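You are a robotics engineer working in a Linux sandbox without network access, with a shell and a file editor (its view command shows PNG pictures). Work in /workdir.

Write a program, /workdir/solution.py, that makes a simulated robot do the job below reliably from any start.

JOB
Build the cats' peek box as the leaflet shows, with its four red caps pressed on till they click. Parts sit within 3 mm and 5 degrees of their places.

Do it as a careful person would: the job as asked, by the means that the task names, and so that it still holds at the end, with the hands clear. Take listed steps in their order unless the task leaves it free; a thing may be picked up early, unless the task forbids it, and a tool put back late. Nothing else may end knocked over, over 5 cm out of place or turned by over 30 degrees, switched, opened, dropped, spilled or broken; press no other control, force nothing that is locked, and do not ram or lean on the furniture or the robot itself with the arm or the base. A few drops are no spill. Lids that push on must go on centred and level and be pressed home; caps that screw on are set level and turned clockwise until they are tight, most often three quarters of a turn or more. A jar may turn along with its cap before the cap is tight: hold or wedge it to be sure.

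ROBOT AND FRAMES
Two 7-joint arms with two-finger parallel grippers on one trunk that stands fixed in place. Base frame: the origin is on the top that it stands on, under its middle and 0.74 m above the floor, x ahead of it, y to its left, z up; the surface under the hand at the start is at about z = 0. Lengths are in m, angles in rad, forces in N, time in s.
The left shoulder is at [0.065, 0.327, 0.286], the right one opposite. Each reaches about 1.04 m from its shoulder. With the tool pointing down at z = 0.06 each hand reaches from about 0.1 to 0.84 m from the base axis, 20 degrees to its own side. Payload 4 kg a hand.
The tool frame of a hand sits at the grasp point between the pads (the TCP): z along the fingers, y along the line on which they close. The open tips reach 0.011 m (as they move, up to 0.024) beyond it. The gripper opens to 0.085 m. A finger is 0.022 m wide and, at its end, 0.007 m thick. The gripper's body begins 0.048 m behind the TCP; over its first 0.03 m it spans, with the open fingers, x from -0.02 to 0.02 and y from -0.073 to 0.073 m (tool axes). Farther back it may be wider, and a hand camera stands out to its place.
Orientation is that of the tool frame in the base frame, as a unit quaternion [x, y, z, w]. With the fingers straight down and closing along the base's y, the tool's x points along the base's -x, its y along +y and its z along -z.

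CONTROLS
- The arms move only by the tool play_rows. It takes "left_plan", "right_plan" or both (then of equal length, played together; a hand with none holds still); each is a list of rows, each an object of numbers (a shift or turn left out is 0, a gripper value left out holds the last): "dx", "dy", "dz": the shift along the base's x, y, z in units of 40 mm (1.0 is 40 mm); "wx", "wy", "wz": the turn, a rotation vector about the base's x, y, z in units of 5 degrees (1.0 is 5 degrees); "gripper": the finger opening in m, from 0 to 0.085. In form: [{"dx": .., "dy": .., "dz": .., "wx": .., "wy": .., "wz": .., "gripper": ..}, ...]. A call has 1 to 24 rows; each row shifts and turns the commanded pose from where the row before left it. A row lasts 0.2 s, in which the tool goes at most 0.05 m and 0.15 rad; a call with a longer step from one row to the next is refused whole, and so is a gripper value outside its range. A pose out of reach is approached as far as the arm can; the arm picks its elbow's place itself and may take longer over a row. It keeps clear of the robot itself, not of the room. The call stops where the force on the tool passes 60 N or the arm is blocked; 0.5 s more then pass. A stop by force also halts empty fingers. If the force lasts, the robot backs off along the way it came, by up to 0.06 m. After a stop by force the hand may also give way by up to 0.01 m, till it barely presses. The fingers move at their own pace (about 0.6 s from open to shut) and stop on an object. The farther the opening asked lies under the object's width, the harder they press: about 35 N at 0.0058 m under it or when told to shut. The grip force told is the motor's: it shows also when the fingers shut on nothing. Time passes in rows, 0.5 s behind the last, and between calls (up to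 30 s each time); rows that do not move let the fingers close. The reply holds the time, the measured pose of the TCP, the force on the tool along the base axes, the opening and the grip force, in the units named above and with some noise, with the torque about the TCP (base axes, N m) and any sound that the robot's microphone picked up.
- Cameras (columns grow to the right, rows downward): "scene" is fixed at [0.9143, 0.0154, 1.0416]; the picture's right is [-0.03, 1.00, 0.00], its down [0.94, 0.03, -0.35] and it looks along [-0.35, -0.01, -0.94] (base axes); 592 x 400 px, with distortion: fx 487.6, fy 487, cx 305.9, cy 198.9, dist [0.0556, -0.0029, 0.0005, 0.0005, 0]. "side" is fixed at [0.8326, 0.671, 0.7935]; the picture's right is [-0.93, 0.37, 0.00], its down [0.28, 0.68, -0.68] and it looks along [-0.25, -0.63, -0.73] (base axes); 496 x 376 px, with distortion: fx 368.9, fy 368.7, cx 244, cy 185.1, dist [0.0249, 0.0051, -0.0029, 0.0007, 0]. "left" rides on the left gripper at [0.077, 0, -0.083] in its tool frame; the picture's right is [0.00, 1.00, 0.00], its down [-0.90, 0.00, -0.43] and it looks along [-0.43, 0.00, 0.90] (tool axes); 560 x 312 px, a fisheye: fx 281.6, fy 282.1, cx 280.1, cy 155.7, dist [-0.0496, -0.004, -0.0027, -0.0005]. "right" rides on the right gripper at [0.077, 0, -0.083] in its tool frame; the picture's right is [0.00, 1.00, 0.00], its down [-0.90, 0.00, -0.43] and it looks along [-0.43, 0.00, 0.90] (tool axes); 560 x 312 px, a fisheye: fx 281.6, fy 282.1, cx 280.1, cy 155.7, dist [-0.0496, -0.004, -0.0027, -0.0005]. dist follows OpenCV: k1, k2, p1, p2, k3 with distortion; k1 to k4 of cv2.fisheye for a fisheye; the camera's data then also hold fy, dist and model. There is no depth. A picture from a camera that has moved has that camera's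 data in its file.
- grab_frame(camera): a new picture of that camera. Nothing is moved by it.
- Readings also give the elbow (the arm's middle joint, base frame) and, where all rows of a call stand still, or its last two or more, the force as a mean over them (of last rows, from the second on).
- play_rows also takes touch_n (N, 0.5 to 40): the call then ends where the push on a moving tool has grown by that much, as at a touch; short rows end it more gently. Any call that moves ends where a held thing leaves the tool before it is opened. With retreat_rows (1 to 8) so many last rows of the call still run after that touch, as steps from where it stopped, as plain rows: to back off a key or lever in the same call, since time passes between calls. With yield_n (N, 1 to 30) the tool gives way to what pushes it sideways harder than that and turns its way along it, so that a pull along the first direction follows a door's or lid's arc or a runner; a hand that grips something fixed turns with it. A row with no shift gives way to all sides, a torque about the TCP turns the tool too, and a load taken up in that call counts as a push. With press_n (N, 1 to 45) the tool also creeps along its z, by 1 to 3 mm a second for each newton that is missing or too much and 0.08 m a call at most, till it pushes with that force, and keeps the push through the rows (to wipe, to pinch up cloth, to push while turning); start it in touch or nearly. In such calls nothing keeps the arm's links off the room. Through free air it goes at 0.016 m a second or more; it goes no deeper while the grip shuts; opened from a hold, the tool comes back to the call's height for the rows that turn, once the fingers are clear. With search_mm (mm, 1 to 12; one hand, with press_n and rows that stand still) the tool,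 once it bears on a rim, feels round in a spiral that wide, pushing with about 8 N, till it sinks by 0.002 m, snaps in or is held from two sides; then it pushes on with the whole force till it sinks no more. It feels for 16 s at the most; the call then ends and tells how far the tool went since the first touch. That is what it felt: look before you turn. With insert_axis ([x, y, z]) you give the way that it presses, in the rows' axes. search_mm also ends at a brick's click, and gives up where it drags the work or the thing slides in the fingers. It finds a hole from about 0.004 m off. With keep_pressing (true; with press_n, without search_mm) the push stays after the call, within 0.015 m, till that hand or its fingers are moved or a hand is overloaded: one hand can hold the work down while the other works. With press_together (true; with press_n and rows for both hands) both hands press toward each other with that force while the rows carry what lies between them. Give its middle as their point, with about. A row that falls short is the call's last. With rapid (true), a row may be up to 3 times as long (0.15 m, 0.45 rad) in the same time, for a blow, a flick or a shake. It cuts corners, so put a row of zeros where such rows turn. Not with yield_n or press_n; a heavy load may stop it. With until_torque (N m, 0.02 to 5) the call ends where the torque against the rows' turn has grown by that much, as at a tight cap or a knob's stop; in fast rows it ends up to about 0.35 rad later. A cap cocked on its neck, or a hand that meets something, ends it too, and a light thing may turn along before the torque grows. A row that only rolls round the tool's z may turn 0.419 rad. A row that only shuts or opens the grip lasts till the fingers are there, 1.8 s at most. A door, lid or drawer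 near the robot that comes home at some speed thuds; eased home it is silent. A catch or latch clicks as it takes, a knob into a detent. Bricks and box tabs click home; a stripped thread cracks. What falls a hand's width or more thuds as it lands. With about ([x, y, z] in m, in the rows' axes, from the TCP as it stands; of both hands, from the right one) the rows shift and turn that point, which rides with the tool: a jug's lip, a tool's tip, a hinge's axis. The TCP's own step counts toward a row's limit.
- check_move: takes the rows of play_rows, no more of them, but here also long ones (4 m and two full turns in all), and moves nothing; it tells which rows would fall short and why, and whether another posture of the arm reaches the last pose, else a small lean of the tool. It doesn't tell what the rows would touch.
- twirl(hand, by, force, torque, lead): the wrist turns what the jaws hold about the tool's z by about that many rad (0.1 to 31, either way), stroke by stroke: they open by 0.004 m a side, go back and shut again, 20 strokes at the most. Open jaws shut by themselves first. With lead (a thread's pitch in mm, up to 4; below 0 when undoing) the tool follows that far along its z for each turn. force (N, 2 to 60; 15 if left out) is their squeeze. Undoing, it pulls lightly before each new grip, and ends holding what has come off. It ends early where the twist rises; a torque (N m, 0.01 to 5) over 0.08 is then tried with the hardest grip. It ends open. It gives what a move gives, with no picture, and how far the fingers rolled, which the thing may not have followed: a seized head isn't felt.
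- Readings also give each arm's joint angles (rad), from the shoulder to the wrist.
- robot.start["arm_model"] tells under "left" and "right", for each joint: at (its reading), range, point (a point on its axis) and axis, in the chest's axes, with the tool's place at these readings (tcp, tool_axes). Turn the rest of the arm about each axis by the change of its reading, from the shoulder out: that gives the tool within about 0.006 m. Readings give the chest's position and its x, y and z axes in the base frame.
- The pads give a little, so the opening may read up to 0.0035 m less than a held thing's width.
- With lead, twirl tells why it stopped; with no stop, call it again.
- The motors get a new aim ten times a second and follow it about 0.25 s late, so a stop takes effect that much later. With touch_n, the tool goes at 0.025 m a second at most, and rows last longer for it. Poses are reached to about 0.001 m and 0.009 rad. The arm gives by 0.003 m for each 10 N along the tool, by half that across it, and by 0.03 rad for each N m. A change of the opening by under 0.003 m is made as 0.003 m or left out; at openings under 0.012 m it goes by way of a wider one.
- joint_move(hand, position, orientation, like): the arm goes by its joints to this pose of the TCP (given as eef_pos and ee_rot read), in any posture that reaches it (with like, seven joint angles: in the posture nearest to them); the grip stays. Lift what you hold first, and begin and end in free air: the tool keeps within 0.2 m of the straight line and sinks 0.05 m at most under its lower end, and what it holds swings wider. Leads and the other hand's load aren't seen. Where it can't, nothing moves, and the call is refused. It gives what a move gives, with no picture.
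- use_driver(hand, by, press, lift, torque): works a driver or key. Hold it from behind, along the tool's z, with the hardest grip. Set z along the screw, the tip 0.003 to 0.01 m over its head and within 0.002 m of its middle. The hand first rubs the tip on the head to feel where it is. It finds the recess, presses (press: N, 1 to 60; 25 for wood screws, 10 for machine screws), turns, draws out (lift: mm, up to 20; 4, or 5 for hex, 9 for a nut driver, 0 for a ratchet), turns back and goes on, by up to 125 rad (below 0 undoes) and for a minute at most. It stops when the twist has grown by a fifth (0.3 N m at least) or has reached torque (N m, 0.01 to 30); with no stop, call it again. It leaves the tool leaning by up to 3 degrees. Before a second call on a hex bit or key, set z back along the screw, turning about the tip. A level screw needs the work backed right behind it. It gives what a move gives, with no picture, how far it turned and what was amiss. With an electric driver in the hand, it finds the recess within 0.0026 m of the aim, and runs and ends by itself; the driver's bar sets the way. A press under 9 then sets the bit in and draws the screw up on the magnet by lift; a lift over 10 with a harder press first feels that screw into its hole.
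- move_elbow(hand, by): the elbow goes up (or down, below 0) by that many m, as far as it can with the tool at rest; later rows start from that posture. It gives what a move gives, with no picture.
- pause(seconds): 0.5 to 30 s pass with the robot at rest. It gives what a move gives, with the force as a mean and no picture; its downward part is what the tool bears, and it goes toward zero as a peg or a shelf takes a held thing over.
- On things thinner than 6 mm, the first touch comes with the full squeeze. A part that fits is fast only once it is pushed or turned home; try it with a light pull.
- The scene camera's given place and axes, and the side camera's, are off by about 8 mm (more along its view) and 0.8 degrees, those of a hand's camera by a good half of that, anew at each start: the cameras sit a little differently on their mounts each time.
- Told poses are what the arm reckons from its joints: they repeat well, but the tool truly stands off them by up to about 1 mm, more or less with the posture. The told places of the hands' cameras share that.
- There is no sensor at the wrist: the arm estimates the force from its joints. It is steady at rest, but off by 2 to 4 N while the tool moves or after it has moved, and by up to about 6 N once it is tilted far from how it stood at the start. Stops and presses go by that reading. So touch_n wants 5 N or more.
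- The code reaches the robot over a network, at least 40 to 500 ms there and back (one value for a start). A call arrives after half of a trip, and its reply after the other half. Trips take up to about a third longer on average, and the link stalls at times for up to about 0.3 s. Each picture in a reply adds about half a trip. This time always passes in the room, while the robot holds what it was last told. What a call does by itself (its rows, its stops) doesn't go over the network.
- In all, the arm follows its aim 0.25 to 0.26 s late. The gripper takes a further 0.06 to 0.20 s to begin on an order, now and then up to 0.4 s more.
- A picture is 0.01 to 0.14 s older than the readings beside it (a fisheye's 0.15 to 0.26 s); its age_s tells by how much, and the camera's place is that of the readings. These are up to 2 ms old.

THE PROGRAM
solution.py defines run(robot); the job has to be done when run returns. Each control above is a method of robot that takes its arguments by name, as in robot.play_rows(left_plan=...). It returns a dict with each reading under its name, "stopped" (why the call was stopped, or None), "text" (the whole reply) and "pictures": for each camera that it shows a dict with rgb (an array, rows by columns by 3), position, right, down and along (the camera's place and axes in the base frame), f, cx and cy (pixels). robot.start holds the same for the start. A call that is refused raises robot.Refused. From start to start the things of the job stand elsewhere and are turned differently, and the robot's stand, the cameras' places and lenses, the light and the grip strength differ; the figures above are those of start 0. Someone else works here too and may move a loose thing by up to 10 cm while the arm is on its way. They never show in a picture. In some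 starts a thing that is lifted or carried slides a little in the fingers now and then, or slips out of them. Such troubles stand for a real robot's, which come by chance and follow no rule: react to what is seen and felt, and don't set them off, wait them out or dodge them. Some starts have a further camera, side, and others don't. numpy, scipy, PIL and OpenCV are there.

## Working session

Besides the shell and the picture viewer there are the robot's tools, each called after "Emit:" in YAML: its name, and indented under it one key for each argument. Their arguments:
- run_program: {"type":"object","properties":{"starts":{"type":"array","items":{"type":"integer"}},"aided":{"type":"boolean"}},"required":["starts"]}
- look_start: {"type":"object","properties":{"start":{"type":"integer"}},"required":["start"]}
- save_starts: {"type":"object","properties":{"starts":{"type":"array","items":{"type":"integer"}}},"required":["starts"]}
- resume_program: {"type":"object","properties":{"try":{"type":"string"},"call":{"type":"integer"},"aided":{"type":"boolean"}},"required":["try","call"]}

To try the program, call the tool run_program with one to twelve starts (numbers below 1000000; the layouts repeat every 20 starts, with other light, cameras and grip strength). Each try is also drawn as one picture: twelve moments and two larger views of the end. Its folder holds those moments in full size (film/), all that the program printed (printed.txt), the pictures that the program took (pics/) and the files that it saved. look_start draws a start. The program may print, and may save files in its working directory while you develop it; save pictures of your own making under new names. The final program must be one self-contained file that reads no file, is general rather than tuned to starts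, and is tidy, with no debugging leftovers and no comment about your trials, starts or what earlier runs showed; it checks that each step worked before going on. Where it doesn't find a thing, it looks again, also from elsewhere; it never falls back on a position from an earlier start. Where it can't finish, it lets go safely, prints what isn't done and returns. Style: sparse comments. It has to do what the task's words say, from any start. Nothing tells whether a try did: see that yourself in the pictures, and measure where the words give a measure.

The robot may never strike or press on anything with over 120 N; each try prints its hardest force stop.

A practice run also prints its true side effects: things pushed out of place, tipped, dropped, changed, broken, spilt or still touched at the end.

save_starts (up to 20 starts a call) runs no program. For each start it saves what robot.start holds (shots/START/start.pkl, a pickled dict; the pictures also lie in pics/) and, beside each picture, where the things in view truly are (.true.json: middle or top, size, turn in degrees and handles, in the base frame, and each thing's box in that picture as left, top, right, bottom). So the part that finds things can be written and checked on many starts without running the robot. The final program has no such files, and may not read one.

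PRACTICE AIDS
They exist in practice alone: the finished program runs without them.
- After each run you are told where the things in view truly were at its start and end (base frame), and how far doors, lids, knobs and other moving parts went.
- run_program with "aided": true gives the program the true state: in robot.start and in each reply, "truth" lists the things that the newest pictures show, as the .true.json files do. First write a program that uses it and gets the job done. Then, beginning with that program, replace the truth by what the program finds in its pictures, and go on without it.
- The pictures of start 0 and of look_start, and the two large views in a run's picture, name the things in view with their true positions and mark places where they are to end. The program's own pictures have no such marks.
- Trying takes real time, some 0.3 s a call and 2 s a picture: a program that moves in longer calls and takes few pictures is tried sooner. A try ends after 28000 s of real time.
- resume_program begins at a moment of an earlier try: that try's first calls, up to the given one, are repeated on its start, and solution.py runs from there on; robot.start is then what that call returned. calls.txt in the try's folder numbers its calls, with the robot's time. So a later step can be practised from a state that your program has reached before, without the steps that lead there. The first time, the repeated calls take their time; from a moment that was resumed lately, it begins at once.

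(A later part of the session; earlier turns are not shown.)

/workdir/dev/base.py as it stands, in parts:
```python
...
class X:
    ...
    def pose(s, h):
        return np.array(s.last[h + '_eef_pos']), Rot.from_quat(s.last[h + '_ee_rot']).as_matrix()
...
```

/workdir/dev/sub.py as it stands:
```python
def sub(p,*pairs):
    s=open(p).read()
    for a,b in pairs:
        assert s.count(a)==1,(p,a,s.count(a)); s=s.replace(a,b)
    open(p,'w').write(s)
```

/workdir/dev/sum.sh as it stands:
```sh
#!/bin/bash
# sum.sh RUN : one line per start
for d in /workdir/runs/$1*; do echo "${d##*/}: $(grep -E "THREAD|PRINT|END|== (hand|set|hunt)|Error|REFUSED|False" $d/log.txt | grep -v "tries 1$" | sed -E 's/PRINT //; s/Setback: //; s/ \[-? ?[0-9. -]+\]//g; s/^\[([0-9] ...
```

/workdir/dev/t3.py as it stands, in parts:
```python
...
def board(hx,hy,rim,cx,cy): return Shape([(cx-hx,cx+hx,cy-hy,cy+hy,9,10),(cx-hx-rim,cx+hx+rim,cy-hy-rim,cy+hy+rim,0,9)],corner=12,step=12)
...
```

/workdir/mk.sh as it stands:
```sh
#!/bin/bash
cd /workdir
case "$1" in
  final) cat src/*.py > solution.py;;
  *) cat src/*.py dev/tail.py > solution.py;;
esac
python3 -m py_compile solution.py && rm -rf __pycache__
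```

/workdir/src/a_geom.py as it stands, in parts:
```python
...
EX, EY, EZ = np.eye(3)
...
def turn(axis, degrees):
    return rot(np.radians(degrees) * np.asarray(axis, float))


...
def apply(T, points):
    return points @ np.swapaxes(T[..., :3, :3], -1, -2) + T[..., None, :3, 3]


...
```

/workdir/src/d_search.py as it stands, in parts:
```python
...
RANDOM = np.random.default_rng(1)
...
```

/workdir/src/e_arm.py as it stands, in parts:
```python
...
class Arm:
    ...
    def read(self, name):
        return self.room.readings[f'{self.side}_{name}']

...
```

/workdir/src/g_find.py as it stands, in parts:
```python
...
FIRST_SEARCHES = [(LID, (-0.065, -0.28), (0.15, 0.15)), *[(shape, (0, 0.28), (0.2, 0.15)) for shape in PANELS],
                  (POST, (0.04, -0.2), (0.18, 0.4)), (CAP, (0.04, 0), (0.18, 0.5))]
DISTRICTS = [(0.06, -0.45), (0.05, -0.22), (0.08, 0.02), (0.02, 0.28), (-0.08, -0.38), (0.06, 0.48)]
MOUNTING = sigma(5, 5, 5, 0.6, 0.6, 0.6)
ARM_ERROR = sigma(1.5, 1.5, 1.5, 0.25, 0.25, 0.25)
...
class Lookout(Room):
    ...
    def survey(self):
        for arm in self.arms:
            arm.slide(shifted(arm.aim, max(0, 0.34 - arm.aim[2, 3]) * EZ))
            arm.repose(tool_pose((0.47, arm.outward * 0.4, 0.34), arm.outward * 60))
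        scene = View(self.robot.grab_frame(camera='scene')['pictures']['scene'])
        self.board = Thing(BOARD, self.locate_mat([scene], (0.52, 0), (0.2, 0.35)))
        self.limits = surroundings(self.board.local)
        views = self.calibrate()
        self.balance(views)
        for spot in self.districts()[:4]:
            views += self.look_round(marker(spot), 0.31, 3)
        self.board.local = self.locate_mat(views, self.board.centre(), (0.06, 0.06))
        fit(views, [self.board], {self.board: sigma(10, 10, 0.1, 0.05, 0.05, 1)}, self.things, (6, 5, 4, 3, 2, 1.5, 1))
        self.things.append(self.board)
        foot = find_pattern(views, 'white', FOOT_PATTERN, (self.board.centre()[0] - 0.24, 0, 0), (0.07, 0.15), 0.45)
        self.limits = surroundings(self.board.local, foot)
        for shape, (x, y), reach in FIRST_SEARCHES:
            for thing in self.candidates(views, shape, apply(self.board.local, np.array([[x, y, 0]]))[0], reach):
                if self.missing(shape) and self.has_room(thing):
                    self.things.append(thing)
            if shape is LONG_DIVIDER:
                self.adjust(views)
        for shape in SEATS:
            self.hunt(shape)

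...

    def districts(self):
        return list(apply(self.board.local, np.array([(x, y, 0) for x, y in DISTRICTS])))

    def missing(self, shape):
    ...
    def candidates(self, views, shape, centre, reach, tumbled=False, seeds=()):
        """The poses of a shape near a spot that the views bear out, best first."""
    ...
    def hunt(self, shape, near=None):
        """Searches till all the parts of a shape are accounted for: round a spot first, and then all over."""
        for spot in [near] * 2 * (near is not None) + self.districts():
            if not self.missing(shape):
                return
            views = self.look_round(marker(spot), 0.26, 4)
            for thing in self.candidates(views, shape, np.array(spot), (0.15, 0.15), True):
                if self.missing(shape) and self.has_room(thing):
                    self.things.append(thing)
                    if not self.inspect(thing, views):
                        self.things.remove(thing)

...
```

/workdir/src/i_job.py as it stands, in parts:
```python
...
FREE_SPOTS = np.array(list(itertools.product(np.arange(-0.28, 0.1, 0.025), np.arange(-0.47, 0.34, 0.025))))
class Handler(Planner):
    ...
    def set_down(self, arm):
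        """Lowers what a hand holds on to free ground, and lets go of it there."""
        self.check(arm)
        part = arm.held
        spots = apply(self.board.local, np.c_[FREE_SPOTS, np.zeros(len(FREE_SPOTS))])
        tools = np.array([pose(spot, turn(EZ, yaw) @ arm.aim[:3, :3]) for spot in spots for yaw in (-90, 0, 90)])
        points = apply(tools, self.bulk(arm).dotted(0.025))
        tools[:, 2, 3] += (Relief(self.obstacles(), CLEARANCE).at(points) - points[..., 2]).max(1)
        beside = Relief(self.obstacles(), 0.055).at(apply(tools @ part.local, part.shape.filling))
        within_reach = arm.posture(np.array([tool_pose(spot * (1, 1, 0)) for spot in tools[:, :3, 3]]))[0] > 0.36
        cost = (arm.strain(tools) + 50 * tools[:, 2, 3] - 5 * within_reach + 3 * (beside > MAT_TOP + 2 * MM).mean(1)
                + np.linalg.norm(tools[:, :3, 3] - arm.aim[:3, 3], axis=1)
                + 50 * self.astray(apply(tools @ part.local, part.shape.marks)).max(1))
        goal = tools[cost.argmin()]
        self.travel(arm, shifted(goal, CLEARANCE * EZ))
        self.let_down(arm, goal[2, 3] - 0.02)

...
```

```bash
cd /workdir; cp -r src src_v6; python3 - <<'E'
exec(open('dev/sub.py').read())
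sub('src/g_find.py',
("""DISTRICTS = [(0.06, -0.45), (0.05, -0.22), (0.08, 0.02), (0.02, 0.28), (-0.08, -0.38), (0.06, 0.48)]
""","""FIRST_LOOKS = [(0.06, -0.45), (0.05, -0.22), (0.08, 0.02), (0.02, 0.28)]
DISTRICTS = [(0.11, y) for y in (0.02, 0.25, -0.21, -0.44, 0.48)] + [(-0.12, y) for y in (0.42, 0.18, -0.14, -0.4)]
"""),
("""        for spot in self.districts()[:4]:
""","""        for spot in self.from_mat(FIRST_LOOKS):
"""),
("""        for shape, (x, y), reach in FIRST_SEARCHES:
            for thing in self.candidates(views, shape, apply(self.board.local, np.array([[x, y, 0]]))[0], reach):
""","""        for shape, spot, reach in FIRST_SEARCHES:
            for thing in self.candidates(views, shape, self.from_mat([spot])[0], reach):
"""),
("""    def districts(self):
        return list(apply(self.board.local, np.array([(x, y, 0) for x, y in DISTRICTS])))
""","""    def from_mat(self, spots):
        return list(apply(self.board.local, np.c_[spots, np.zeros(len(spots))]))
"""),
("""        for spot in [near] * 2 * (near is not None) + self.districts():
""","""        spots = self.from_mat(DISTRICTS + RANDOM.uniform(-0.025, 0.025, 2))
        if near is not None:
            spots = [near, near] + sorted(spots, key=lambda spot: np.linalg.norm(spot - near))
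        for spot in spots:
"""))
sub('src/i_job.py',
("""        spots = apply(self.board.local, np.c_[FREE_SPOTS, np.zeros(len(FREE_SPOTS))])
        tools = np.array([pose(spot, turn(EZ, yaw) @ arm.aim[:3, :3]) for spot in spots for yaw in (-90, 0, 90)])
""","""        tools = np.array([pose(spot, turn(EZ, yaw) @ arm.aim[:3, :3])
                          for spot in self.from_mat(FREE_SPOTS) for yaw in (-90, 0, 90)])
"""))
E
grep -n "districts\|DISTRICTS\|from_mat" src/*.py; grep -n -B12 -A6 "REFUSED" runs/027_start306/log.txt | cut -c1-330; awk -F'[][ ]' '$2>=721 && $2<=733' runs/025_start289/log.txt | cut -c1-300
```

```text
src/a_geom.py:30:    return Rotation.from_matrix(R).as_rotvec()
src/e_arm.py:180:                       orientation=Rotation.from_matrix(T[:3, :3]).as_quat().tolist())
src/g_find.py:10:DISTRICTS = [(0.11, y) for y in (0.02, 0.25, -0.21, -0.44, 0.48)] + [(-0.12, y) for y in (0.42, 0.18, -0.14, -0.4)]
src/g_find.py:68:        for spot in self.from_mat(FIRST_LOOKS):
src/g_find.py:76:            for thing in self.candidates(views, shape, self.from_mat([spot])[0], reach):
src/g_find.py:125:    def from_mat(self, spots):
src/g_find.py:182:        spots = self.from_mat(DISTRICTS + RANDOM.uniform(-0.025, 0.025, 2))
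src/i_job.py:131:                          for spot in self.from_mat(FREE_SPOTS) for yaw in (-90, 0, 90)])
128-[280 577] THREAD post 12 tries 1
129-[281 581]     play_rows stopped in row 4 (left hand): touch
130-[281 581]       lower -1.8 [0. 0.] [-0.2  0.1  0.9  0.3  0.4  0.3] [-0.1, 1.3, 0.0]
131-[283 581] gauge [0.8  0.68 0.77] inhand [-0.1  0.4 -0.4 -0.3 -0.2 -0.3] floor [-0.1 -0.1 -0.2  0. ] obs [ 1.2  0.3 -0.5] err [-0.1  0.2  1.   0.2  0.3  0.4] #54
132-[287 586] register 0.77 [ 0.4 -0.1 -0.1  0.1]
133-[287 586] sits post True [ 0.   0.3  0.4 -0.2  0.1  0.6] misfit 0.9 [  0.74 228.03] lead 14 true[ 0.9 -0.1  0.4] yaw-89.0 tilt0 #55
134-[287 586] == add post #56
135-[287 586] PLAN post 3.93 [ 689 -332   12] z[ 0.11 -0.99  0.  ] yaw-177 seat [-97.  67.   5.] right [20  0 28] z[-1.  0. -0.] yaw180 left [ 0  0 66] z[ 0.  0. -1.] yaw90 lean 3 0 cpu 0.6 #57
136-[293 601] take right err [ 0.54 -0.14  0.03 -0.29 -0.01  0.29] true[-0.1 -0.4  0.6] yaw-174.0 tilt90
137-[294 602]    width 0.026 30.1 [-0.8, -1.7, 2.7]
138-[295 604] == hand_over  #58
139-[298 609] check right hand would fall short: row 10, 11, 12, 13, 14 (row 10: joint 7 at its end (1 is at the shoulder); short by 0.01 m and 0.192 rad; another posture of the arm reaches the last pose)
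140:[299 612] REFUSED joint_move it found no way there; nothing moved
141-[299 612] PRINT Setback: a move was refused: it found no way there; nothing moved
142-[299 612] == set_down  #59
143-[303 624]     play_rows stopped in row 8 (right hand): touch
144-[305 628] == review  #60
145-[315 642] check right hand would fall short: row 7, 8, 9, 10, 11, 12, 13, 14, 15 (row 7: joint 7 at its end (1 is at the shoulder); short by 0.013 m and 0.227 rad; another posture of the arm reaches the last pose)
146-[317 655]     joint_move
[721 1225]    press at [-0.7  0.3 56.1] [-1.3, -0.6, -1.2] None
[721 1225] == add cap #151
[721 1225] PLAN cap 5.42 [733 213  19] z[ 0. -0. -1.] yaw80 seat [-97. -67.  80.] left [ 0  0 -7] z[0. 0. 1.] yaw90 right [ 0  0 27] z[ 0.  0. -1.] yaw180 lean 0 0 cpu 1.6 #152
[730 1247]     play_rows stopped in row 5 (left hand): touch
[731 1248] PRINT Setback: the fingers could not get round the cap
[731 1248] == review  #153
```

```bash
cd /workdir; ./mk.sh; awk 'length>120' src/*.py
nproc; free -g | head -2; df -h /workdir | tail -1
```

```text
2
               total        used        free      shared  buff/cache   available
Mem:               3           0           3           0           0           3
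/dev/vda        252G  2.2G   80G   3% /
```

Emit:
run_program:
  starts: [329,322,310,311,312,313,314,315,316,317]
  aided: true

```text
start 329: the program ran to its end; ended at 1429 s after 780 calls; force stops 0; side effects: none; picture: runs/028_start329/film.png
truly, at the start (base frame, m): corner post middle [0.635, -0.405, 0.053], turned 180.0 degrees; corner post middle [0.616, -0.467, 0.042], turned 11.0 degrees; corner post middle [0.561, -0.473, 0.042], turned -44.0 degrees; corner post middle [0.635, -0.207, 0.053], turned 180.0 degrees; long wall middle [0.455, 0.255, 0.038], turned 90.0 degrees; short wall middle [0.555, 0.255, 0.039], turned 90.0 degrees; long wall middle [0.405, 0.255, 0.038], turned 90.0 degrees; short wall middle [0.505, 0.255, 0.039], turned 90.0 degrees; long divider middle [0.655, 0.255, 0.04], turned 90.0 degrees; short divider middle [0.605, 0.255, 0.041], turned 90.0 degrees; peek box lid middle [0.465, -0.305, 0.033], turned 90.0 degrees; post cap middle [0.648, -0.11, 0.02], turned 90.0 degrees; post cap middle [0.626, -0.031, 0.02], turned 6.0 degrees; post cap middle [0.733, 0.213, 0.01], turned -157.0 degrees; post cap middle [0.712, 0.185, 0.014], turned 142.0 degrees; peek box floor middle [0.5, -0.02, 0.018], turned 90.0 degrees
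truly, at the end (base frame, m): corner post middle [0.568, 0.077, 0.057], turned -179.0 degrees; corner post middle [0.434, -0.116, 0.057], turned 0.0 degrees; corner post middle [0.568, -0.117, 0.057], turned 90.0 degrees; corner post middle [0.434, 0.078, 0.057], turned -90.0 degrees; long wall middle [0.568, -0.02, 0.054], turned 90.0 degrees; short wall middle [0.501, -0.117, 0.055], turned 0.0 degrees; long wall middle [0.434, -0.02, 0.054], turned -90.0 degrees; short wall middle [0.502, 0.077, 0.055], turned 0.0 degrees; long divider middle [0.5, -0.02, 0.052], turned -90.0 degrees; short divider middle [0.501, -0.02, 0.053], turned 180.0 degrees; peek box lid middle [0.501, -0.02, 0.099], turned 90.0 degrees; post cap middle [0.434, -0.116, 0.1], turned -14.0 degrees; post cap middle [0.568, -0.117, 0.1], turned 0.0 degrees; post cap middle [0.434, 0.078, 0.1], turned 10.0 degrees; post cap middle [0.568, 0.077, 0.1], turned 6.0 degrees

start 322: the program ran to its end; ended at 1680 s after 824 calls; force stops 0; side effects: none; picture: runs/028_start322/film.png
truly, at the start (base frame, m): corner post middle [0.635, -0.305, 0.053], turned -180.0 degrees; corner post middle [0.635, -0.239, 0.053], turned 90.0 degrees; corner post middle [0.635, -0.173, 0.053], turned 0.0 degrees; corner post middle [0.635, -0.107, 0.053], turned -180.0 degrees; long wall middle [0.455, 0.355, 0.038], turned 90.0 degrees; short wall middle [0.555, 0.355, 0.039], turned 90.0 degrees; long wall middle [0.405, 0.355, 0.038], turned 90.0 degrees; short wall middle [0.505, 0.355, 0.039], turned 90.0 degrees; long divider middle [0.655, 0.355, 0.04], turned 90.0 degrees; short divider middle [0.605, 0.355, 0.041], turned 90.0 degrees; peek box lid middle [0.465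, -0.205, 0.033], turned 90.0 degrees; post cap middle [0.711, -0.124, 0.015], turned -93.0 degrees; post cap middle [0.648, 0.05, 0.02], turned 90.0 degrees; post cap middle [0.648, 0.11, 0.02], turned 90.0 degrees; post cap middle [0.712, 0.343, 0.014], turned 132.0 degrees; peek box floor middle [0.5, 0.08, 0.018], turned 90.0 degrees
truly, at the end (base frame, m): corner post middle [0.433, -0.017, 0.057], turned -1.0 degrees; corner post middle [0.568, 0.177, 0.057], turned -180.0 degrees; corner post middle [0.568, -0.017, 0.057], turned 90.0 degrees; corner post middle [0.434, 0.177, 0.057], turned -90.0 degrees; long wall middle [0.568, 0.08, 0.054], turned -90.0 degrees; short wall middle [0.501, -0.017, 0.055], turned 0.0 degrees; long wall middle [0.434, 0.08, 0.054], turned 90.0 degrees; short wall middle [0.501, 0.177, 0.055], turned 0.0 degrees; long divider middle [0.5, 0.08, 0.052], turned -90.0 degrees; short divider middle [0.5, 0.08, 0.053], turned 180.0 degrees; peek box lid middle [0.5, 0.08, 0.099], turned 90.0 degrees; post cap middle [0.568, -0.017, 0.1], turned 31.0 degrees; post cap middle [0.434, 0.177, 0.1], turned 90.0 degrees; post cap middle [0.433, -0.017, 0.1], turned 4.0 degrees; post cap middle [0.568, 0.177, 0.1], turned -135.0 degrees; tea towel middle [0.75, -0.701, 0.142], its own corners [[0.917, -0.815, 0.14], [0.915, -0.811, 0.142], [0.909, -0.812, 0.143], [0.904, -0.812, 0.146]], 27% lying open

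start 310: the program ran to its end; ended at 1953 s after 902 calls; force stops 0; side effects: none; picture: runs/028_start310/film.png
truly, at the start (base frame, m): corner post middle [0.585, -0.322, 0.052], turned -169.0 degrees; corner post middle [0.635, -0.239, 0.053], turned 90.0 degrees; corner post middle [0.602, -0.367, 0.042], turned -103.0 degrees; corner post middle [0.635, -0.107, 0.053], turned -180.0 degrees; long wall middle [0.455, 0.355, 0.038], turned 90.0 degrees; short wall middle [0.555, 0.355, 0.039], turned 90.0 degrees; long wall middle [0.405, 0.355, 0.038], turned 90.0 degrees; short wall middle [0.505, 0.355, 0.039], turned 90.0 degrees; long divider middle [0.655, 0.355, 0.04], turned 90.0 degrees; short divider middle [0.605, 0.355, 0.041], turned 90.0 degrees; peek box lid middle [0.465, -0.205, 0.033], turned 90.0 degrees; post cap middle [0.687, -0.12, 0.02], turned 57.0 degrees; post cap middle [0.482, 0.235, 0.02], turned -149.0 degrees; post cap middle [0.67, 0.076, 0.02], turned 137.0 degrees; post cap middle [0.648, 0.17, 0.02], turned 90.0 degrees; peek box floor middle [0.5, 0.08, 0.018], turned 90.0 degrees
truly, at the end (base frame, m): corner post middle [0.563, -0.016, 0.057], turned 89.0 degrees; corner post middle [0.428, -0.015, 0.068], turned -2.0 degrees; corner post middle [0.568, 0.178, 0.057], turned 178.0 degrees; corner post middle [0.434, 0.181, 0.057], turned -92.0 degrees; long wall middle [0.565, 0.082, 0.054], turned 88.0 degrees; short wall middle [0.501, 0.18, 0.055], turned 179.0 degrees; long wall middle [0.431, 0.084, 0.054], turned 88.0 degrees; short wall middle [0.496, -0.016, 0.055], turned 0.0 degrees; long divider middle [0.499, 0.083, 0.052], turned -92.0 degrees; short divider middle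 [0.499, 0.083, 0.053], turned -2.0 degrees; peek box lid middle [0.465, -0.205, 0.033], turned 90.0 degrees; post cap middle [0.687, -0.12, 0.02], turned 57.0 degrees; post cap middle [0.482, 0.235, 0.02], turned -149.0 degrees; post cap middle [0.67, 0.076, 0.02], turned 137.0 degrees; post cap middle [0.649, 0.173, 0.02], turned 92.0 degrees; tea towel middle [0.75, -0.701, 0.142], its own corners [[0.917, -0.815, 0.14], [0.915, -0.811, 0.142], [0.909, -0.812, 0.143], [0.904, -0.812, 0.146]], 27% lying open

start 311: the program ran to its end; ended at 1220 s after 741 calls; force stops 0; side effects: none; picture: runs/028_start311/film.png
truly, at the start (base frame, m): corner post middle [0.567, -0.52, 0.013], turned -166.0 degrees; corner post middle [0.671, -0.474, 0.042], turned 142.0 degrees; corner post middle [0.635, -0.273, 0.053], turned 0.0 degrees; corner post middle [0.635, -0.207, 0.053], turned -180.0 degrees; long wall middle [0.455, 0.255, 0.038], turned 90.0 degrees; short wall middle [0.555, 0.255, 0.039], turned 90.0 degrees; long wall middle [0.405, 0.255, 0.038], turned 90.0 degrees; short wall middle [0.505, 0.255, 0.039], turned 90.0 degrees; long divider middle [0.655, 0.255, 0.04], turned 90.0 degrees; short divider middle [0.605, 0.255, 0.041], turned 90.0 degrees; peek box lid middle [0.405, -0.341, 0.031], turned 3.0 degrees; post cap middle [0.648, -0.11, 0.02], turned 90.0 degrees; post cap middle [0.648, -0.05, 0.02], turned 90.0 degrees; post cap middle [0.648, 0.01, 0.02], turned 90.0 degrees; post cap middle [0.648, 0.07, 0.02], turned 90.0 degrees; peek box floor middle [0.5, -0.02, 0.018], turned 90.0 degrees
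truly, at the end (base frame, m): corner post middle [0.568, 0.077, 0.057], turned -180.0 degrees; corner post middle [0.434, 0.077, 0.057], turned -90.0 degrees; corner post middle [0.434, -0.117, 0.057], turned -1.0 degrees; corner post middle [0.568, -0.117, 0.057], turned 90.0 degrees; long wall middle [0.434, -0.02, 0.054], turned -90.0 degrees; short wall middle [0.501, 0.076, 0.055], turned 0.0 degrees; long wall middle [0.568, -0.02, 0.054], turned 90.0 degrees; short wall middle [0.501, -0.118, 0.055], turned 0.0 degrees; long divider middle [0.5, -0.02, 0.052], turned 90.0 degrees; short divider middle [0.501, -0.02, 0.053], turned 180.0 degrees; peek box lid middle [0.5, -0.02, 0.099], turned 90.0 degrees; post cap middle [0.568, -0.117, 0.1], turned 5.0 degrees; post cap middle [0.434, -0.117, 0.1], turned 87.0 degrees; post cap middle [0.434, 0.077, 0.1], turned 95.0 degrees; post cap middle [0.568, 0.077, 0.1], turned 75.0 degrees

start 312: the program ran to its end; ended at 1689 s after 811 calls; force stops 0; side effects: none; picture: runs/028_start312/film.png
truly, at the start (base frame, m): corner post middle [0.582, -0.469, 0.042], turned -12.0 degrees; corner post middle [0.635, -0.339, 0.053], turned 90.0 degrees; corner post middle [0.635, -0.273, 0.053], turned 0.0 degrees; corner post middle [0.69, -0.226, 0.052], turned 179.0 degrees; long wall middle [0.455, 0.255, 0.038], turned 90.0 degrees; short wall middle [0.555, 0.255, 0.039], turned 90.0 degrees; long wall middle [0.405, 0.255, 0.038], turned 90.0 degrees; short wall middle [0.505, 0.255, 0.039], turned 90.0 degrees; long divider middle [0.655, 0.255, 0.04], turned 90.0 degrees; short divider middle [0.605, 0.255, 0.041], turned 90.0 degrees; peek box lid middle [0.465, -0.305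, 0.033], turned 90.0 degrees; post cap middle [0.648, -0.11, 0.02], turned 90.0 degrees; post cap middle [0.512, 0.126, 0.02], turned 45.0 degrees; post cap middle [0.712, -0.021, 0.014], turned -72.0 degrees; post cap middle [0.648, 0.07, 0.02], turned 90.0 degrees; peek box floor middle [0.5, -0.02, 0.018], turned 90.0 degrees
truly, at the end (base frame, m): corner post middle [0.567, 0.076, 0.057], turned 180.0 degrees; corner post middle [0.433, -0.118, 0.057], turned 1.0 degrees; corner post middle [0.433, 0.076, 0.057], turned -90.0 degrees; corner post middle [0.566, -0.119, 0.057], turned 90.0 degrees; long wall middle [0.433, -0.021, 0.054], turned 90.0 degrees; short wall middle [0.5, 0.076, 0.055], turned 0.0 degrees; long wall middle [0.567, -0.021, 0.054], turned -90.0 degrees; short wall middle [0.499, -0.118, 0.055], turned 180.0 degrees; long divider middle [0.5, -0.021, 0.052], turned 90.0 degrees; short divider middle [0.5, -0.021, 0.053], turned -180.0 degrees; peek box lid middle [0.499, -0.021, 0.099], turned -90.0 degrees; post cap middle [0.433, -0.118, 0.1], turned -163.0 degrees; post cap middle [0.433, 0.076, 0.1], turned 55.0 degrees; post cap middle [0.566, -0.119, 0.1], turned -150.0 degrees; post cap middle [0.567, 0.076, 0.1], turned 89.0 degrees

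start 313: the program ran to its end; ended at 1275 s after 746 calls; force stops 0; side effects: none; picture: runs/028_start313/film.png
truly, at the start (base frame, m): corner post middle [0.519, -0.409, 0.013], turned -5.0 degrees; corner post middle [0.635, -0.239, 0.053], turned 90.0 degrees; corner post middle [0.635, -0.173, 0.053], turned 0.0 degrees; corner post middle [0.709, 0.165, 0.042], turned -86.0 degrees; long wall middle [0.455, 0.355, 0.038], turned 90.0 degrees; short wall middle [0.555, 0.355, 0.039], turned 90.0 degrees; long wall middle [0.405, 0.355, 0.038], turned 90.0 degrees; short wall middle [0.505, 0.355, 0.039], turned 90.0 degrees; long divider middle [0.655, 0.355, 0.04], turned 90.0 degrees; short divider middle [0.605, 0.355, 0.041], turned 90.0 degrees; peek box lid middle [0.405, -0.275, 0.033], turned 90.0 degrees; post cap middle [0.577, -0.126, 0.02], turned -104.0 degrees; post cap middle [0.648, 0.05, 0.02], turned 90.0 degrees; post cap middle [0.696, 0.078, 0.02], turned -130.0 degrees; post cap middle [0.651, 0.09, 0.02], turned -177.0 degrees; peek box floor middle [0.5, 0.08, 0.018], turned 90.0 degrees
truly, at the end (base frame, m): corner post middle [0.568, 0.177, 0.057], turned -180.0 degrees; corner post middle [0.434, 0.177, 0.057], turned -90.0 degrees; corner post middle [0.568, -0.017, 0.057], turned 89.0 degrees; corner post middle [0.434, -0.017, 0.057], turned 0.0 degrees; long wall middle [0.568, 0.08, 0.054], turned 90.0 degrees; short wall middle [0.501, -0.017, 0.055], turned 0.0 degrees; long wall middle [0.434, 0.08, 0.054], turned 90.0 degrees; short wall middle [0.501, 0.178, 0.055], turned -180.0 degrees; long divider middle [0.501, 0.08, 0.052], turned -90.0 degrees; short divider middle [0.501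, 0.08, 0.053], turned 180.0 degrees; peek box lid middle [0.501, 0.08, 0.099], turned 90.0 degrees; post cap middle [0.568, -0.017, 0.1], turned -152.0 degrees; post cap middle [0.568, 0.177, 0.1], turned 92.0 degrees; post cap middle [0.434, 0.177, 0.1], turned -97.0 degrees; post cap middle [0.434, -0.017, 0.1], turned 33.0 degrees; tea towel middle [0.75, -0.702, 0.142], its own corners [[0.917, -0.815, 0.14], [0.915, -0.811, 0.142], [0.908, -0.812, 0.143], [0.904, -0.812, 0.146]], 27% lying open

start 314: the program ran to its end; ended at 1995 s after 952 calls; force stops 0; side effects: none; picture: runs/028_start314/film.png
truly, at the start (base frame, m): corner post middle [0.627, -0.511, 0.013], turned -143.0 degrees; corner post middle [0.671, -0.468, 0.042], turned 178.0 degrees; corner post middle [0.635, -0.273, 0.053], turned 0.0 degrees; corner post middle [0.635, -0.207, 0.053], turned -180.0 degrees; long wall middle [0.455, 0.255, 0.038], turned 90.0 degrees; short wall middle [0.555, 0.255, 0.039], turned 90.0 degrees; long wall middle [0.405, 0.255, 0.038], turned 90.0 degrees; short wall middle [0.505, 0.255, 0.039], turned 90.0 degrees; long divider middle [0.655, 0.255, 0.04], turned 90.0 degrees; short divider middle [0.605, 0.255, 0.041], turned 90.0 degrees; peek box lid middle [0.437, -0.347, 0.033], turned 92.0 degrees; post cap middle [0.648, -0.11, 0.02], turned 90.0 degrees; post cap middle [0.685, -0.221, 0.02], turned 176.0 degrees; post cap middle [0.648, 0.01, 0.02], turned 90.0 degrees; post cap middle [0.648, 0.07, 0.02], turned 90.0 degrees; peek box floor middle [0.5, -0.02, 0.018], turned 90.0 degrees
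truly, at the end (base frame, m): corner post middle [0.568, 0.077, 0.057], turned -180.0 degrees; corner post middle [0.434, -0.116, 0.057], turned 0.0 degrees; corner post middle [0.568, -0.117, 0.057], turned 90.0 degrees; corner post middle [0.434, 0.077, 0.057], turned -90.0 degrees; long wall middle [0.434, -0.02, 0.054], turned 90.0 degrees; short wall middle [0.501, 0.078, 0.055], turned 0.0 degrees; long wall middle [0.568, -0.019, 0.054], turned -90.0 degrees; short wall middle [0.501, -0.116, 0.055], turned 180.0 degrees; long divider middle [0.501, -0.019, 0.052], turned 90.0 degrees; short divider middle [0.501, -0.019, 0.053], turned 0.0 degrees; peek box lid middle [0.501, -0.019, 0.099], turned -90.0 degrees; post cap middle [0.568, -0.117, 0.1], turned 57.0 degrees; post cap middle [0.434, -0.116, 0.1], turned 59.0 degrees; post cap middle [0.568, 0.077, 0.1], turned -10.0 degrees; post cap middle [0.434, 0.077, 0.1], turned -13.0 degrees

start 315: the program ran to its end; ended at 1324 s after 746 calls; force stops 0; side effects: none; picture: runs/028_start315/film.png
truly, at the start (base frame, m): corner post middle [0.625, -0.435, 0.052], turned 75.0 degrees; corner post middle [0.567, -0.523, 0.013], turned -161.0 degrees; corner post middle [0.585, -0.273, 0.053], turned 0.0 degrees; corner post middle [0.585, -0.207, 0.053], turned 180.0 degrees; long wall middle [0.405, 0.255, 0.038], turned 90.0 degrees; short wall middle [0.505, 0.255, 0.039], turned 90.0 degrees; long wall middle [0.355, 0.255, 0.038], turned 90.0 degrees; short wall middle [0.455, 0.255, 0.039], turned 90.0 degrees; long divider middle [0.605, 0.255, 0.04], turned 90.0 degrees; short divider middle [0.555, 0.255, 0.041], turned 90.0 degrees; peek box lid middle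 [0.415, -0.305, 0.033], turned 90.0 degrees; post cap middle [0.598, -0.11, 0.02], turned 90.0 degrees; post cap middle [0.598, -0.05, 0.02], turned 90.0 degrees; post cap middle [0.598, 0.01, 0.02], turned 90.0 degrees; post cap middle [0.598, 0.07, 0.02], turned 90.0 degrees; peek box floor middle [0.45, -0.02, 0.018], turned 90.0 degrees
truly, at the end (base frame, m): corner post middle [0.518, -0.117, 0.057], turned 90.0 degrees; corner post middle [0.517, 0.077, 0.057], turned -179.0 degrees; corner post middle [0.384, -0.117, 0.057], turned -1.0 degrees; corner post middle [0.383, 0.077, 0.057], turned -90.0 degrees; long wall middle [0.518, -0.02, 0.054], turned -90.0 degrees; short wall middle [0.451, -0.117, 0.055], turned -180.0 degrees; long wall middle [0.384, -0.02, 0.054], turned 90.0 degrees; short wall middle [0.451, 0.077, 0.055], turned 0.0 degrees; long divider middle [0.451, -0.02, 0.052], turned -90.0 degrees; short divider middle [0.451, -0.02, 0.053], turned 180.0 degrees; peek box lid middle [0.45, -0.02, 0.099], turned 90.0 degrees; post cap middle [0.518, -0.117, 0.1], turned 158.0 degrees; post cap middle [0.383, 0.077, 0.1], turned 162.0 degrees; post cap middle [0.384, -0.117, 0.1], turned 158.0 degrees; post cap middle [0.517, 0.077, 0.1], turned 84.0 degrees; tea towel middle [0.7, -0.802, 0.142], its own corners [[0.867, -0.915, 0.14], [0.865, -0.911, 0.142], [0.858, -0.912, 0.143], [0.854, -0.912, 0.146]], 27% lying open

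start 316: the program ran to its end; ended at 1381 s after 774 calls; force stops 0; side effects: none; picture: runs/028_start316/film.png
truly, at the start (base frame, m): corner post middle [0.553, -0.274, 0.042], turned -101.0 degrees; corner post middle [0.599, -0.315, 0.013], turned 152.0 degrees; corner post middle [0.635, -0.073, 0.053], turned 0.0 degrees; corner post middle [0.595, -0.024, 0.052], turned -168.0 degrees; long wall middle [0.455, 0.455, 0.038], turned 90.0 degrees; short wall middle [0.555, 0.455, 0.039], turned 90.0 degrees; long wall middle [0.405, 0.455, 0.038], turned 90.0 degrees; short wall middle [0.505, 0.455, 0.039], turned 90.0 degrees; long divider middle [0.655, 0.455, 0.04], turned 90.0 degrees; short divider middle [0.605, 0.455, 0.041], turned 90.0 degrees; peek box lid middle [0.465, -0.105, 0.033], turned 90.0 degrees; post cap middle [0.511, 0.347, 0.02], turned -29.0 degrees; post cap middle [0.648, 0.15, 0.02], turned 90.0 degrees; post cap middle [0.648, 0.21, 0.02], turned 90.0 degrees; post cap middle [0.648, 0.27, 0.02], turned 90.0 degrees; peek box floor middle [0.5, 0.18, 0.018], turned 90.0 degrees
truly, at the end (base frame, m): corner post middle [0.434, 0.083, 0.057], turned 0.0 degrees; corner post middle [0.568, 0.277, 0.057], turned 180.0 degrees; corner post middle [0.568, 0.083, 0.057], turned 90.0 degrees; corner post middle [0.434, 0.277, 0.057], turned -89.0 degrees; long wall middle [0.434, 0.18, 0.054], turned 90.0 degrees; short wall middle [0.502, 0.083, 0.055], turned 180.0 degrees; long wall middle [0.568, 0.18, 0.054], turned 90.0 degrees; short wall middle [0.501, 0.277, 0.055], turned 0.0 degrees; long divider middle [0.5, 0.18, 0.052], turned 90.0 degrees; short divider middle [0.501, 0.18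, 0.053], turned 180.0 degrees; peek box lid middle [0.501, 0.18, 0.099], turned 90.0 degrees; post cap middle [0.568, 0.277, 0.1], turned -129.0 degrees; post cap middle [0.568, 0.083, 0.1], turned -2.0 degrees; post cap middle [0.434, 0.083, 0.1], turned 97.0 degrees; post cap middle [0.434, 0.277, 0.1], turned -21.0 degrees; tea towel middle [0.75, -0.602, 0.142], its own corners [[0.917, -0.715, 0.14], [0.915, -0.711, 0.142], [0.908, -0.712, 0.143], [0.904, -0.712, 0.146]], 27% lying open

start 317: the program ran to its end; ended at 1656 s after 951 calls; force stops 0; side effects: none; picture: runs/028_start317/film.png
truly, at the start (base frame, m): corner post middle [0.59, -0.329, 0.052], turned 67.0 degrees; corner post middle [0.677, -0.322, 0.052], turned -16.0 degrees; corner post middle [0.635, -0.173, 0.053], turned 0.0 degrees; corner post middle [0.635, -0.107, 0.053], turned -180.0 degrees; long wall middle [0.455, 0.355, 0.038], turned 90.0 degrees; short wall middle [0.555, 0.355, 0.039], turned 90.0 degrees; long wall middle [0.405, 0.355, 0.038], turned 90.0 degrees; short wall middle [0.505, 0.355, 0.039], turned 90.0 degrees; long divider middle [0.655, 0.355, 0.04], turned 90.0 degrees; short divider middle [0.605, 0.355, 0.041], turned 90.0 degrees; peek box lid middle [0.465, -0.205, 0.033], turned 90.0 degrees; post cap middle [0.691, 0.068, 0.02], turned -91.0 degrees; post cap middle [0.648, 0.05, 0.02], turned 90.0 degrees; post cap middle [0.648, 0.11, 0.02], turned 90.0 degrees; post cap middle [0.519, 0.253, 0.02], turned 121.0 degrees; peek box floor middle [0.5, 0.08, 0.018], turned 90.0 degrees
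truly, at the end (base frame, m): corner post middle [0.434, 0.177, 0.057], turned -90.0 degrees; corner post middle [0.567, 0.177, 0.057], turned -180.0 degrees; corner post middle [0.434, -0.017, 0.057], turned 0.0 degrees; corner post middle [0.568, -0.017, 0.057], turned 90.0 degrees; long wall middle [0.433, 0.08, 0.054], turned -90.0 degrees; short wall middle [0.501, -0.017, 0.055], turned 0.0 degrees; long wall middle [0.567, 0.08, 0.054], turned 90.0 degrees; short wall middle [0.5, 0.177, 0.055], turned -180.0 degrees; long divider middle [0.5, 0.08, 0.052], turned 90.0 degrees; short divider middle [0.5, 0.08, 0.053], turned -180.0 degrees; peek box lid middle [0.501, 0.08, 0.099], turned 90.0 degrees; post cap middle [0.567, 0.177, 0.1], turned -98.0 degrees; post cap middle [0.434, -0.017, 0.1], turned -81.0 degrees; post cap middle [0.434, 0.177, 0.1], turned 4.0 degrees; post cap middle [0.568, -0.017, 0.1], turned 138.0 degrees; tea towel middle [0.75, -0.701, 0.142], its own corners [[0.917, -0.815, 0.14], [0.915, -0.811, 0.142], [0.909, -0.812, 0.143], [0.904, -0.812, 0.146]], 27% lying open
```

```bash
cd /workdir; dev/sum.sh 028 30
```

```text
028_start310: 78 == hunt cap #10|350 THREAD post 12 tries 2|575 sits post False misfit 1.6 lead 1 true[133.7  -3.2   0.3] yaw89.0 |575 sits post False misfit 2.9 lead 6 true[ 54.5 -35.6 -33.8] yaw-145.|580 the post is not where it was|607 inspect post False +3 0.19 3 z[-0. -0.  1.] yaw-2 true[133.7  -3.2|607 lost a post|621 == hunt post #149|676 inspect post False +3 0.21 11 z[-0. -0.  1.] yaw178 true[ 54.5 -35|676 lost a post|689 == hunt post #166|777 == hand_over  #180|840 THREAD post 12 tries 6|840 the post does not go in|854 sits short wall False misfit 3.8 lead 237 true[-1.5 -1.6  0.4] yaw|854 the box has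 come apart|854 == set_down  #205|859 REFUSED joint_move it found no way there; nothing moved|859 a move was refused: it found no way there; nothing moved|859 == set_down  #206|861 REFUSED joint_move it found no way there; nothing moved|861 a move was refused: it found no way there; nothing moved|861 == set_down  #207|863 REFUSED joint_move it found no way there; nothing moved|863 a move was refused: it found no way there; nothing moved|863 == set_down  #208|865 REFUSED joint_move it found no way there; nothing moved|865 a move was refused: it found no way there; nothing moved|865 == set_down  #209|867 REFUSED joint_move it found no way there; nothing moved|
028_start311: 163 THREAD short divider 4 tries 2|289 == hand_over  #57|741 The peek box is built.|741 END cpu 249 MB 340|
028_start312: 581 the cap is not where it was|616 inspect cap False +3 0.03 -13 z[ 0. -0.  1.] yaw61 true[20.9 96.2 |616 lost a cap|629 == hunt cap #142|811 The peek box is built.|811 END cpu 274 MB 337|
028_start313: 296 == hand_over  #54|746 The peek box is built.|746 END cpu 242 MB 339|
028_start314: 79 == hunt long divider #10|105 == hunt short divider #14|129 == hunt long wall #19|215 == hunt short wall #27|241 == hunt cap #32|487 == hand_over  #83|585 THREAD long wall 58 tries 2|952 The peek box is built.|952 END cpu 347 MB 337|
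028_start315: 288 == hand_over  #58|386 THREAD long wall 58 tries 2|746 The peek box is built.|746 END cpu 269 MB 348|
028_start316: 78 == hunt post #10|331 == hand_over  #64|774 The peek box is built.|774 END cpu 309 MB 348|
028_start317: 180 THREAD short divider 30 tries 6|180 the short divider does not go in|210 sits long divider False misfit 6.0 lead 4 true[-7.   0.  -0.5] yaw|210 the box has come apart|210 == set_down  #36|245 inspect long divider False +3 0.12 -6 z[0. 0. 1.] yaw-90 true[-7. |245 lost a long divider|260 == hunt long divider #42|335 == hand_over  #58|951 The peek box is built.|951 END cpu 314 MB 337|
028_start322: 81 == hunt cap #10|188 THREAD long divider 4 tries 2|350 the post is not where it was|824 The peek box is built.|824 END cpu 286 MB 331|
028_start329: 118 sits long divider False misfit 4.6 lead 3 true[ 7.1  0.1 -0.5] yaw|731 == hand_over  #160|780 The peek box is built.|780 END cpu 264 MB 341|
```

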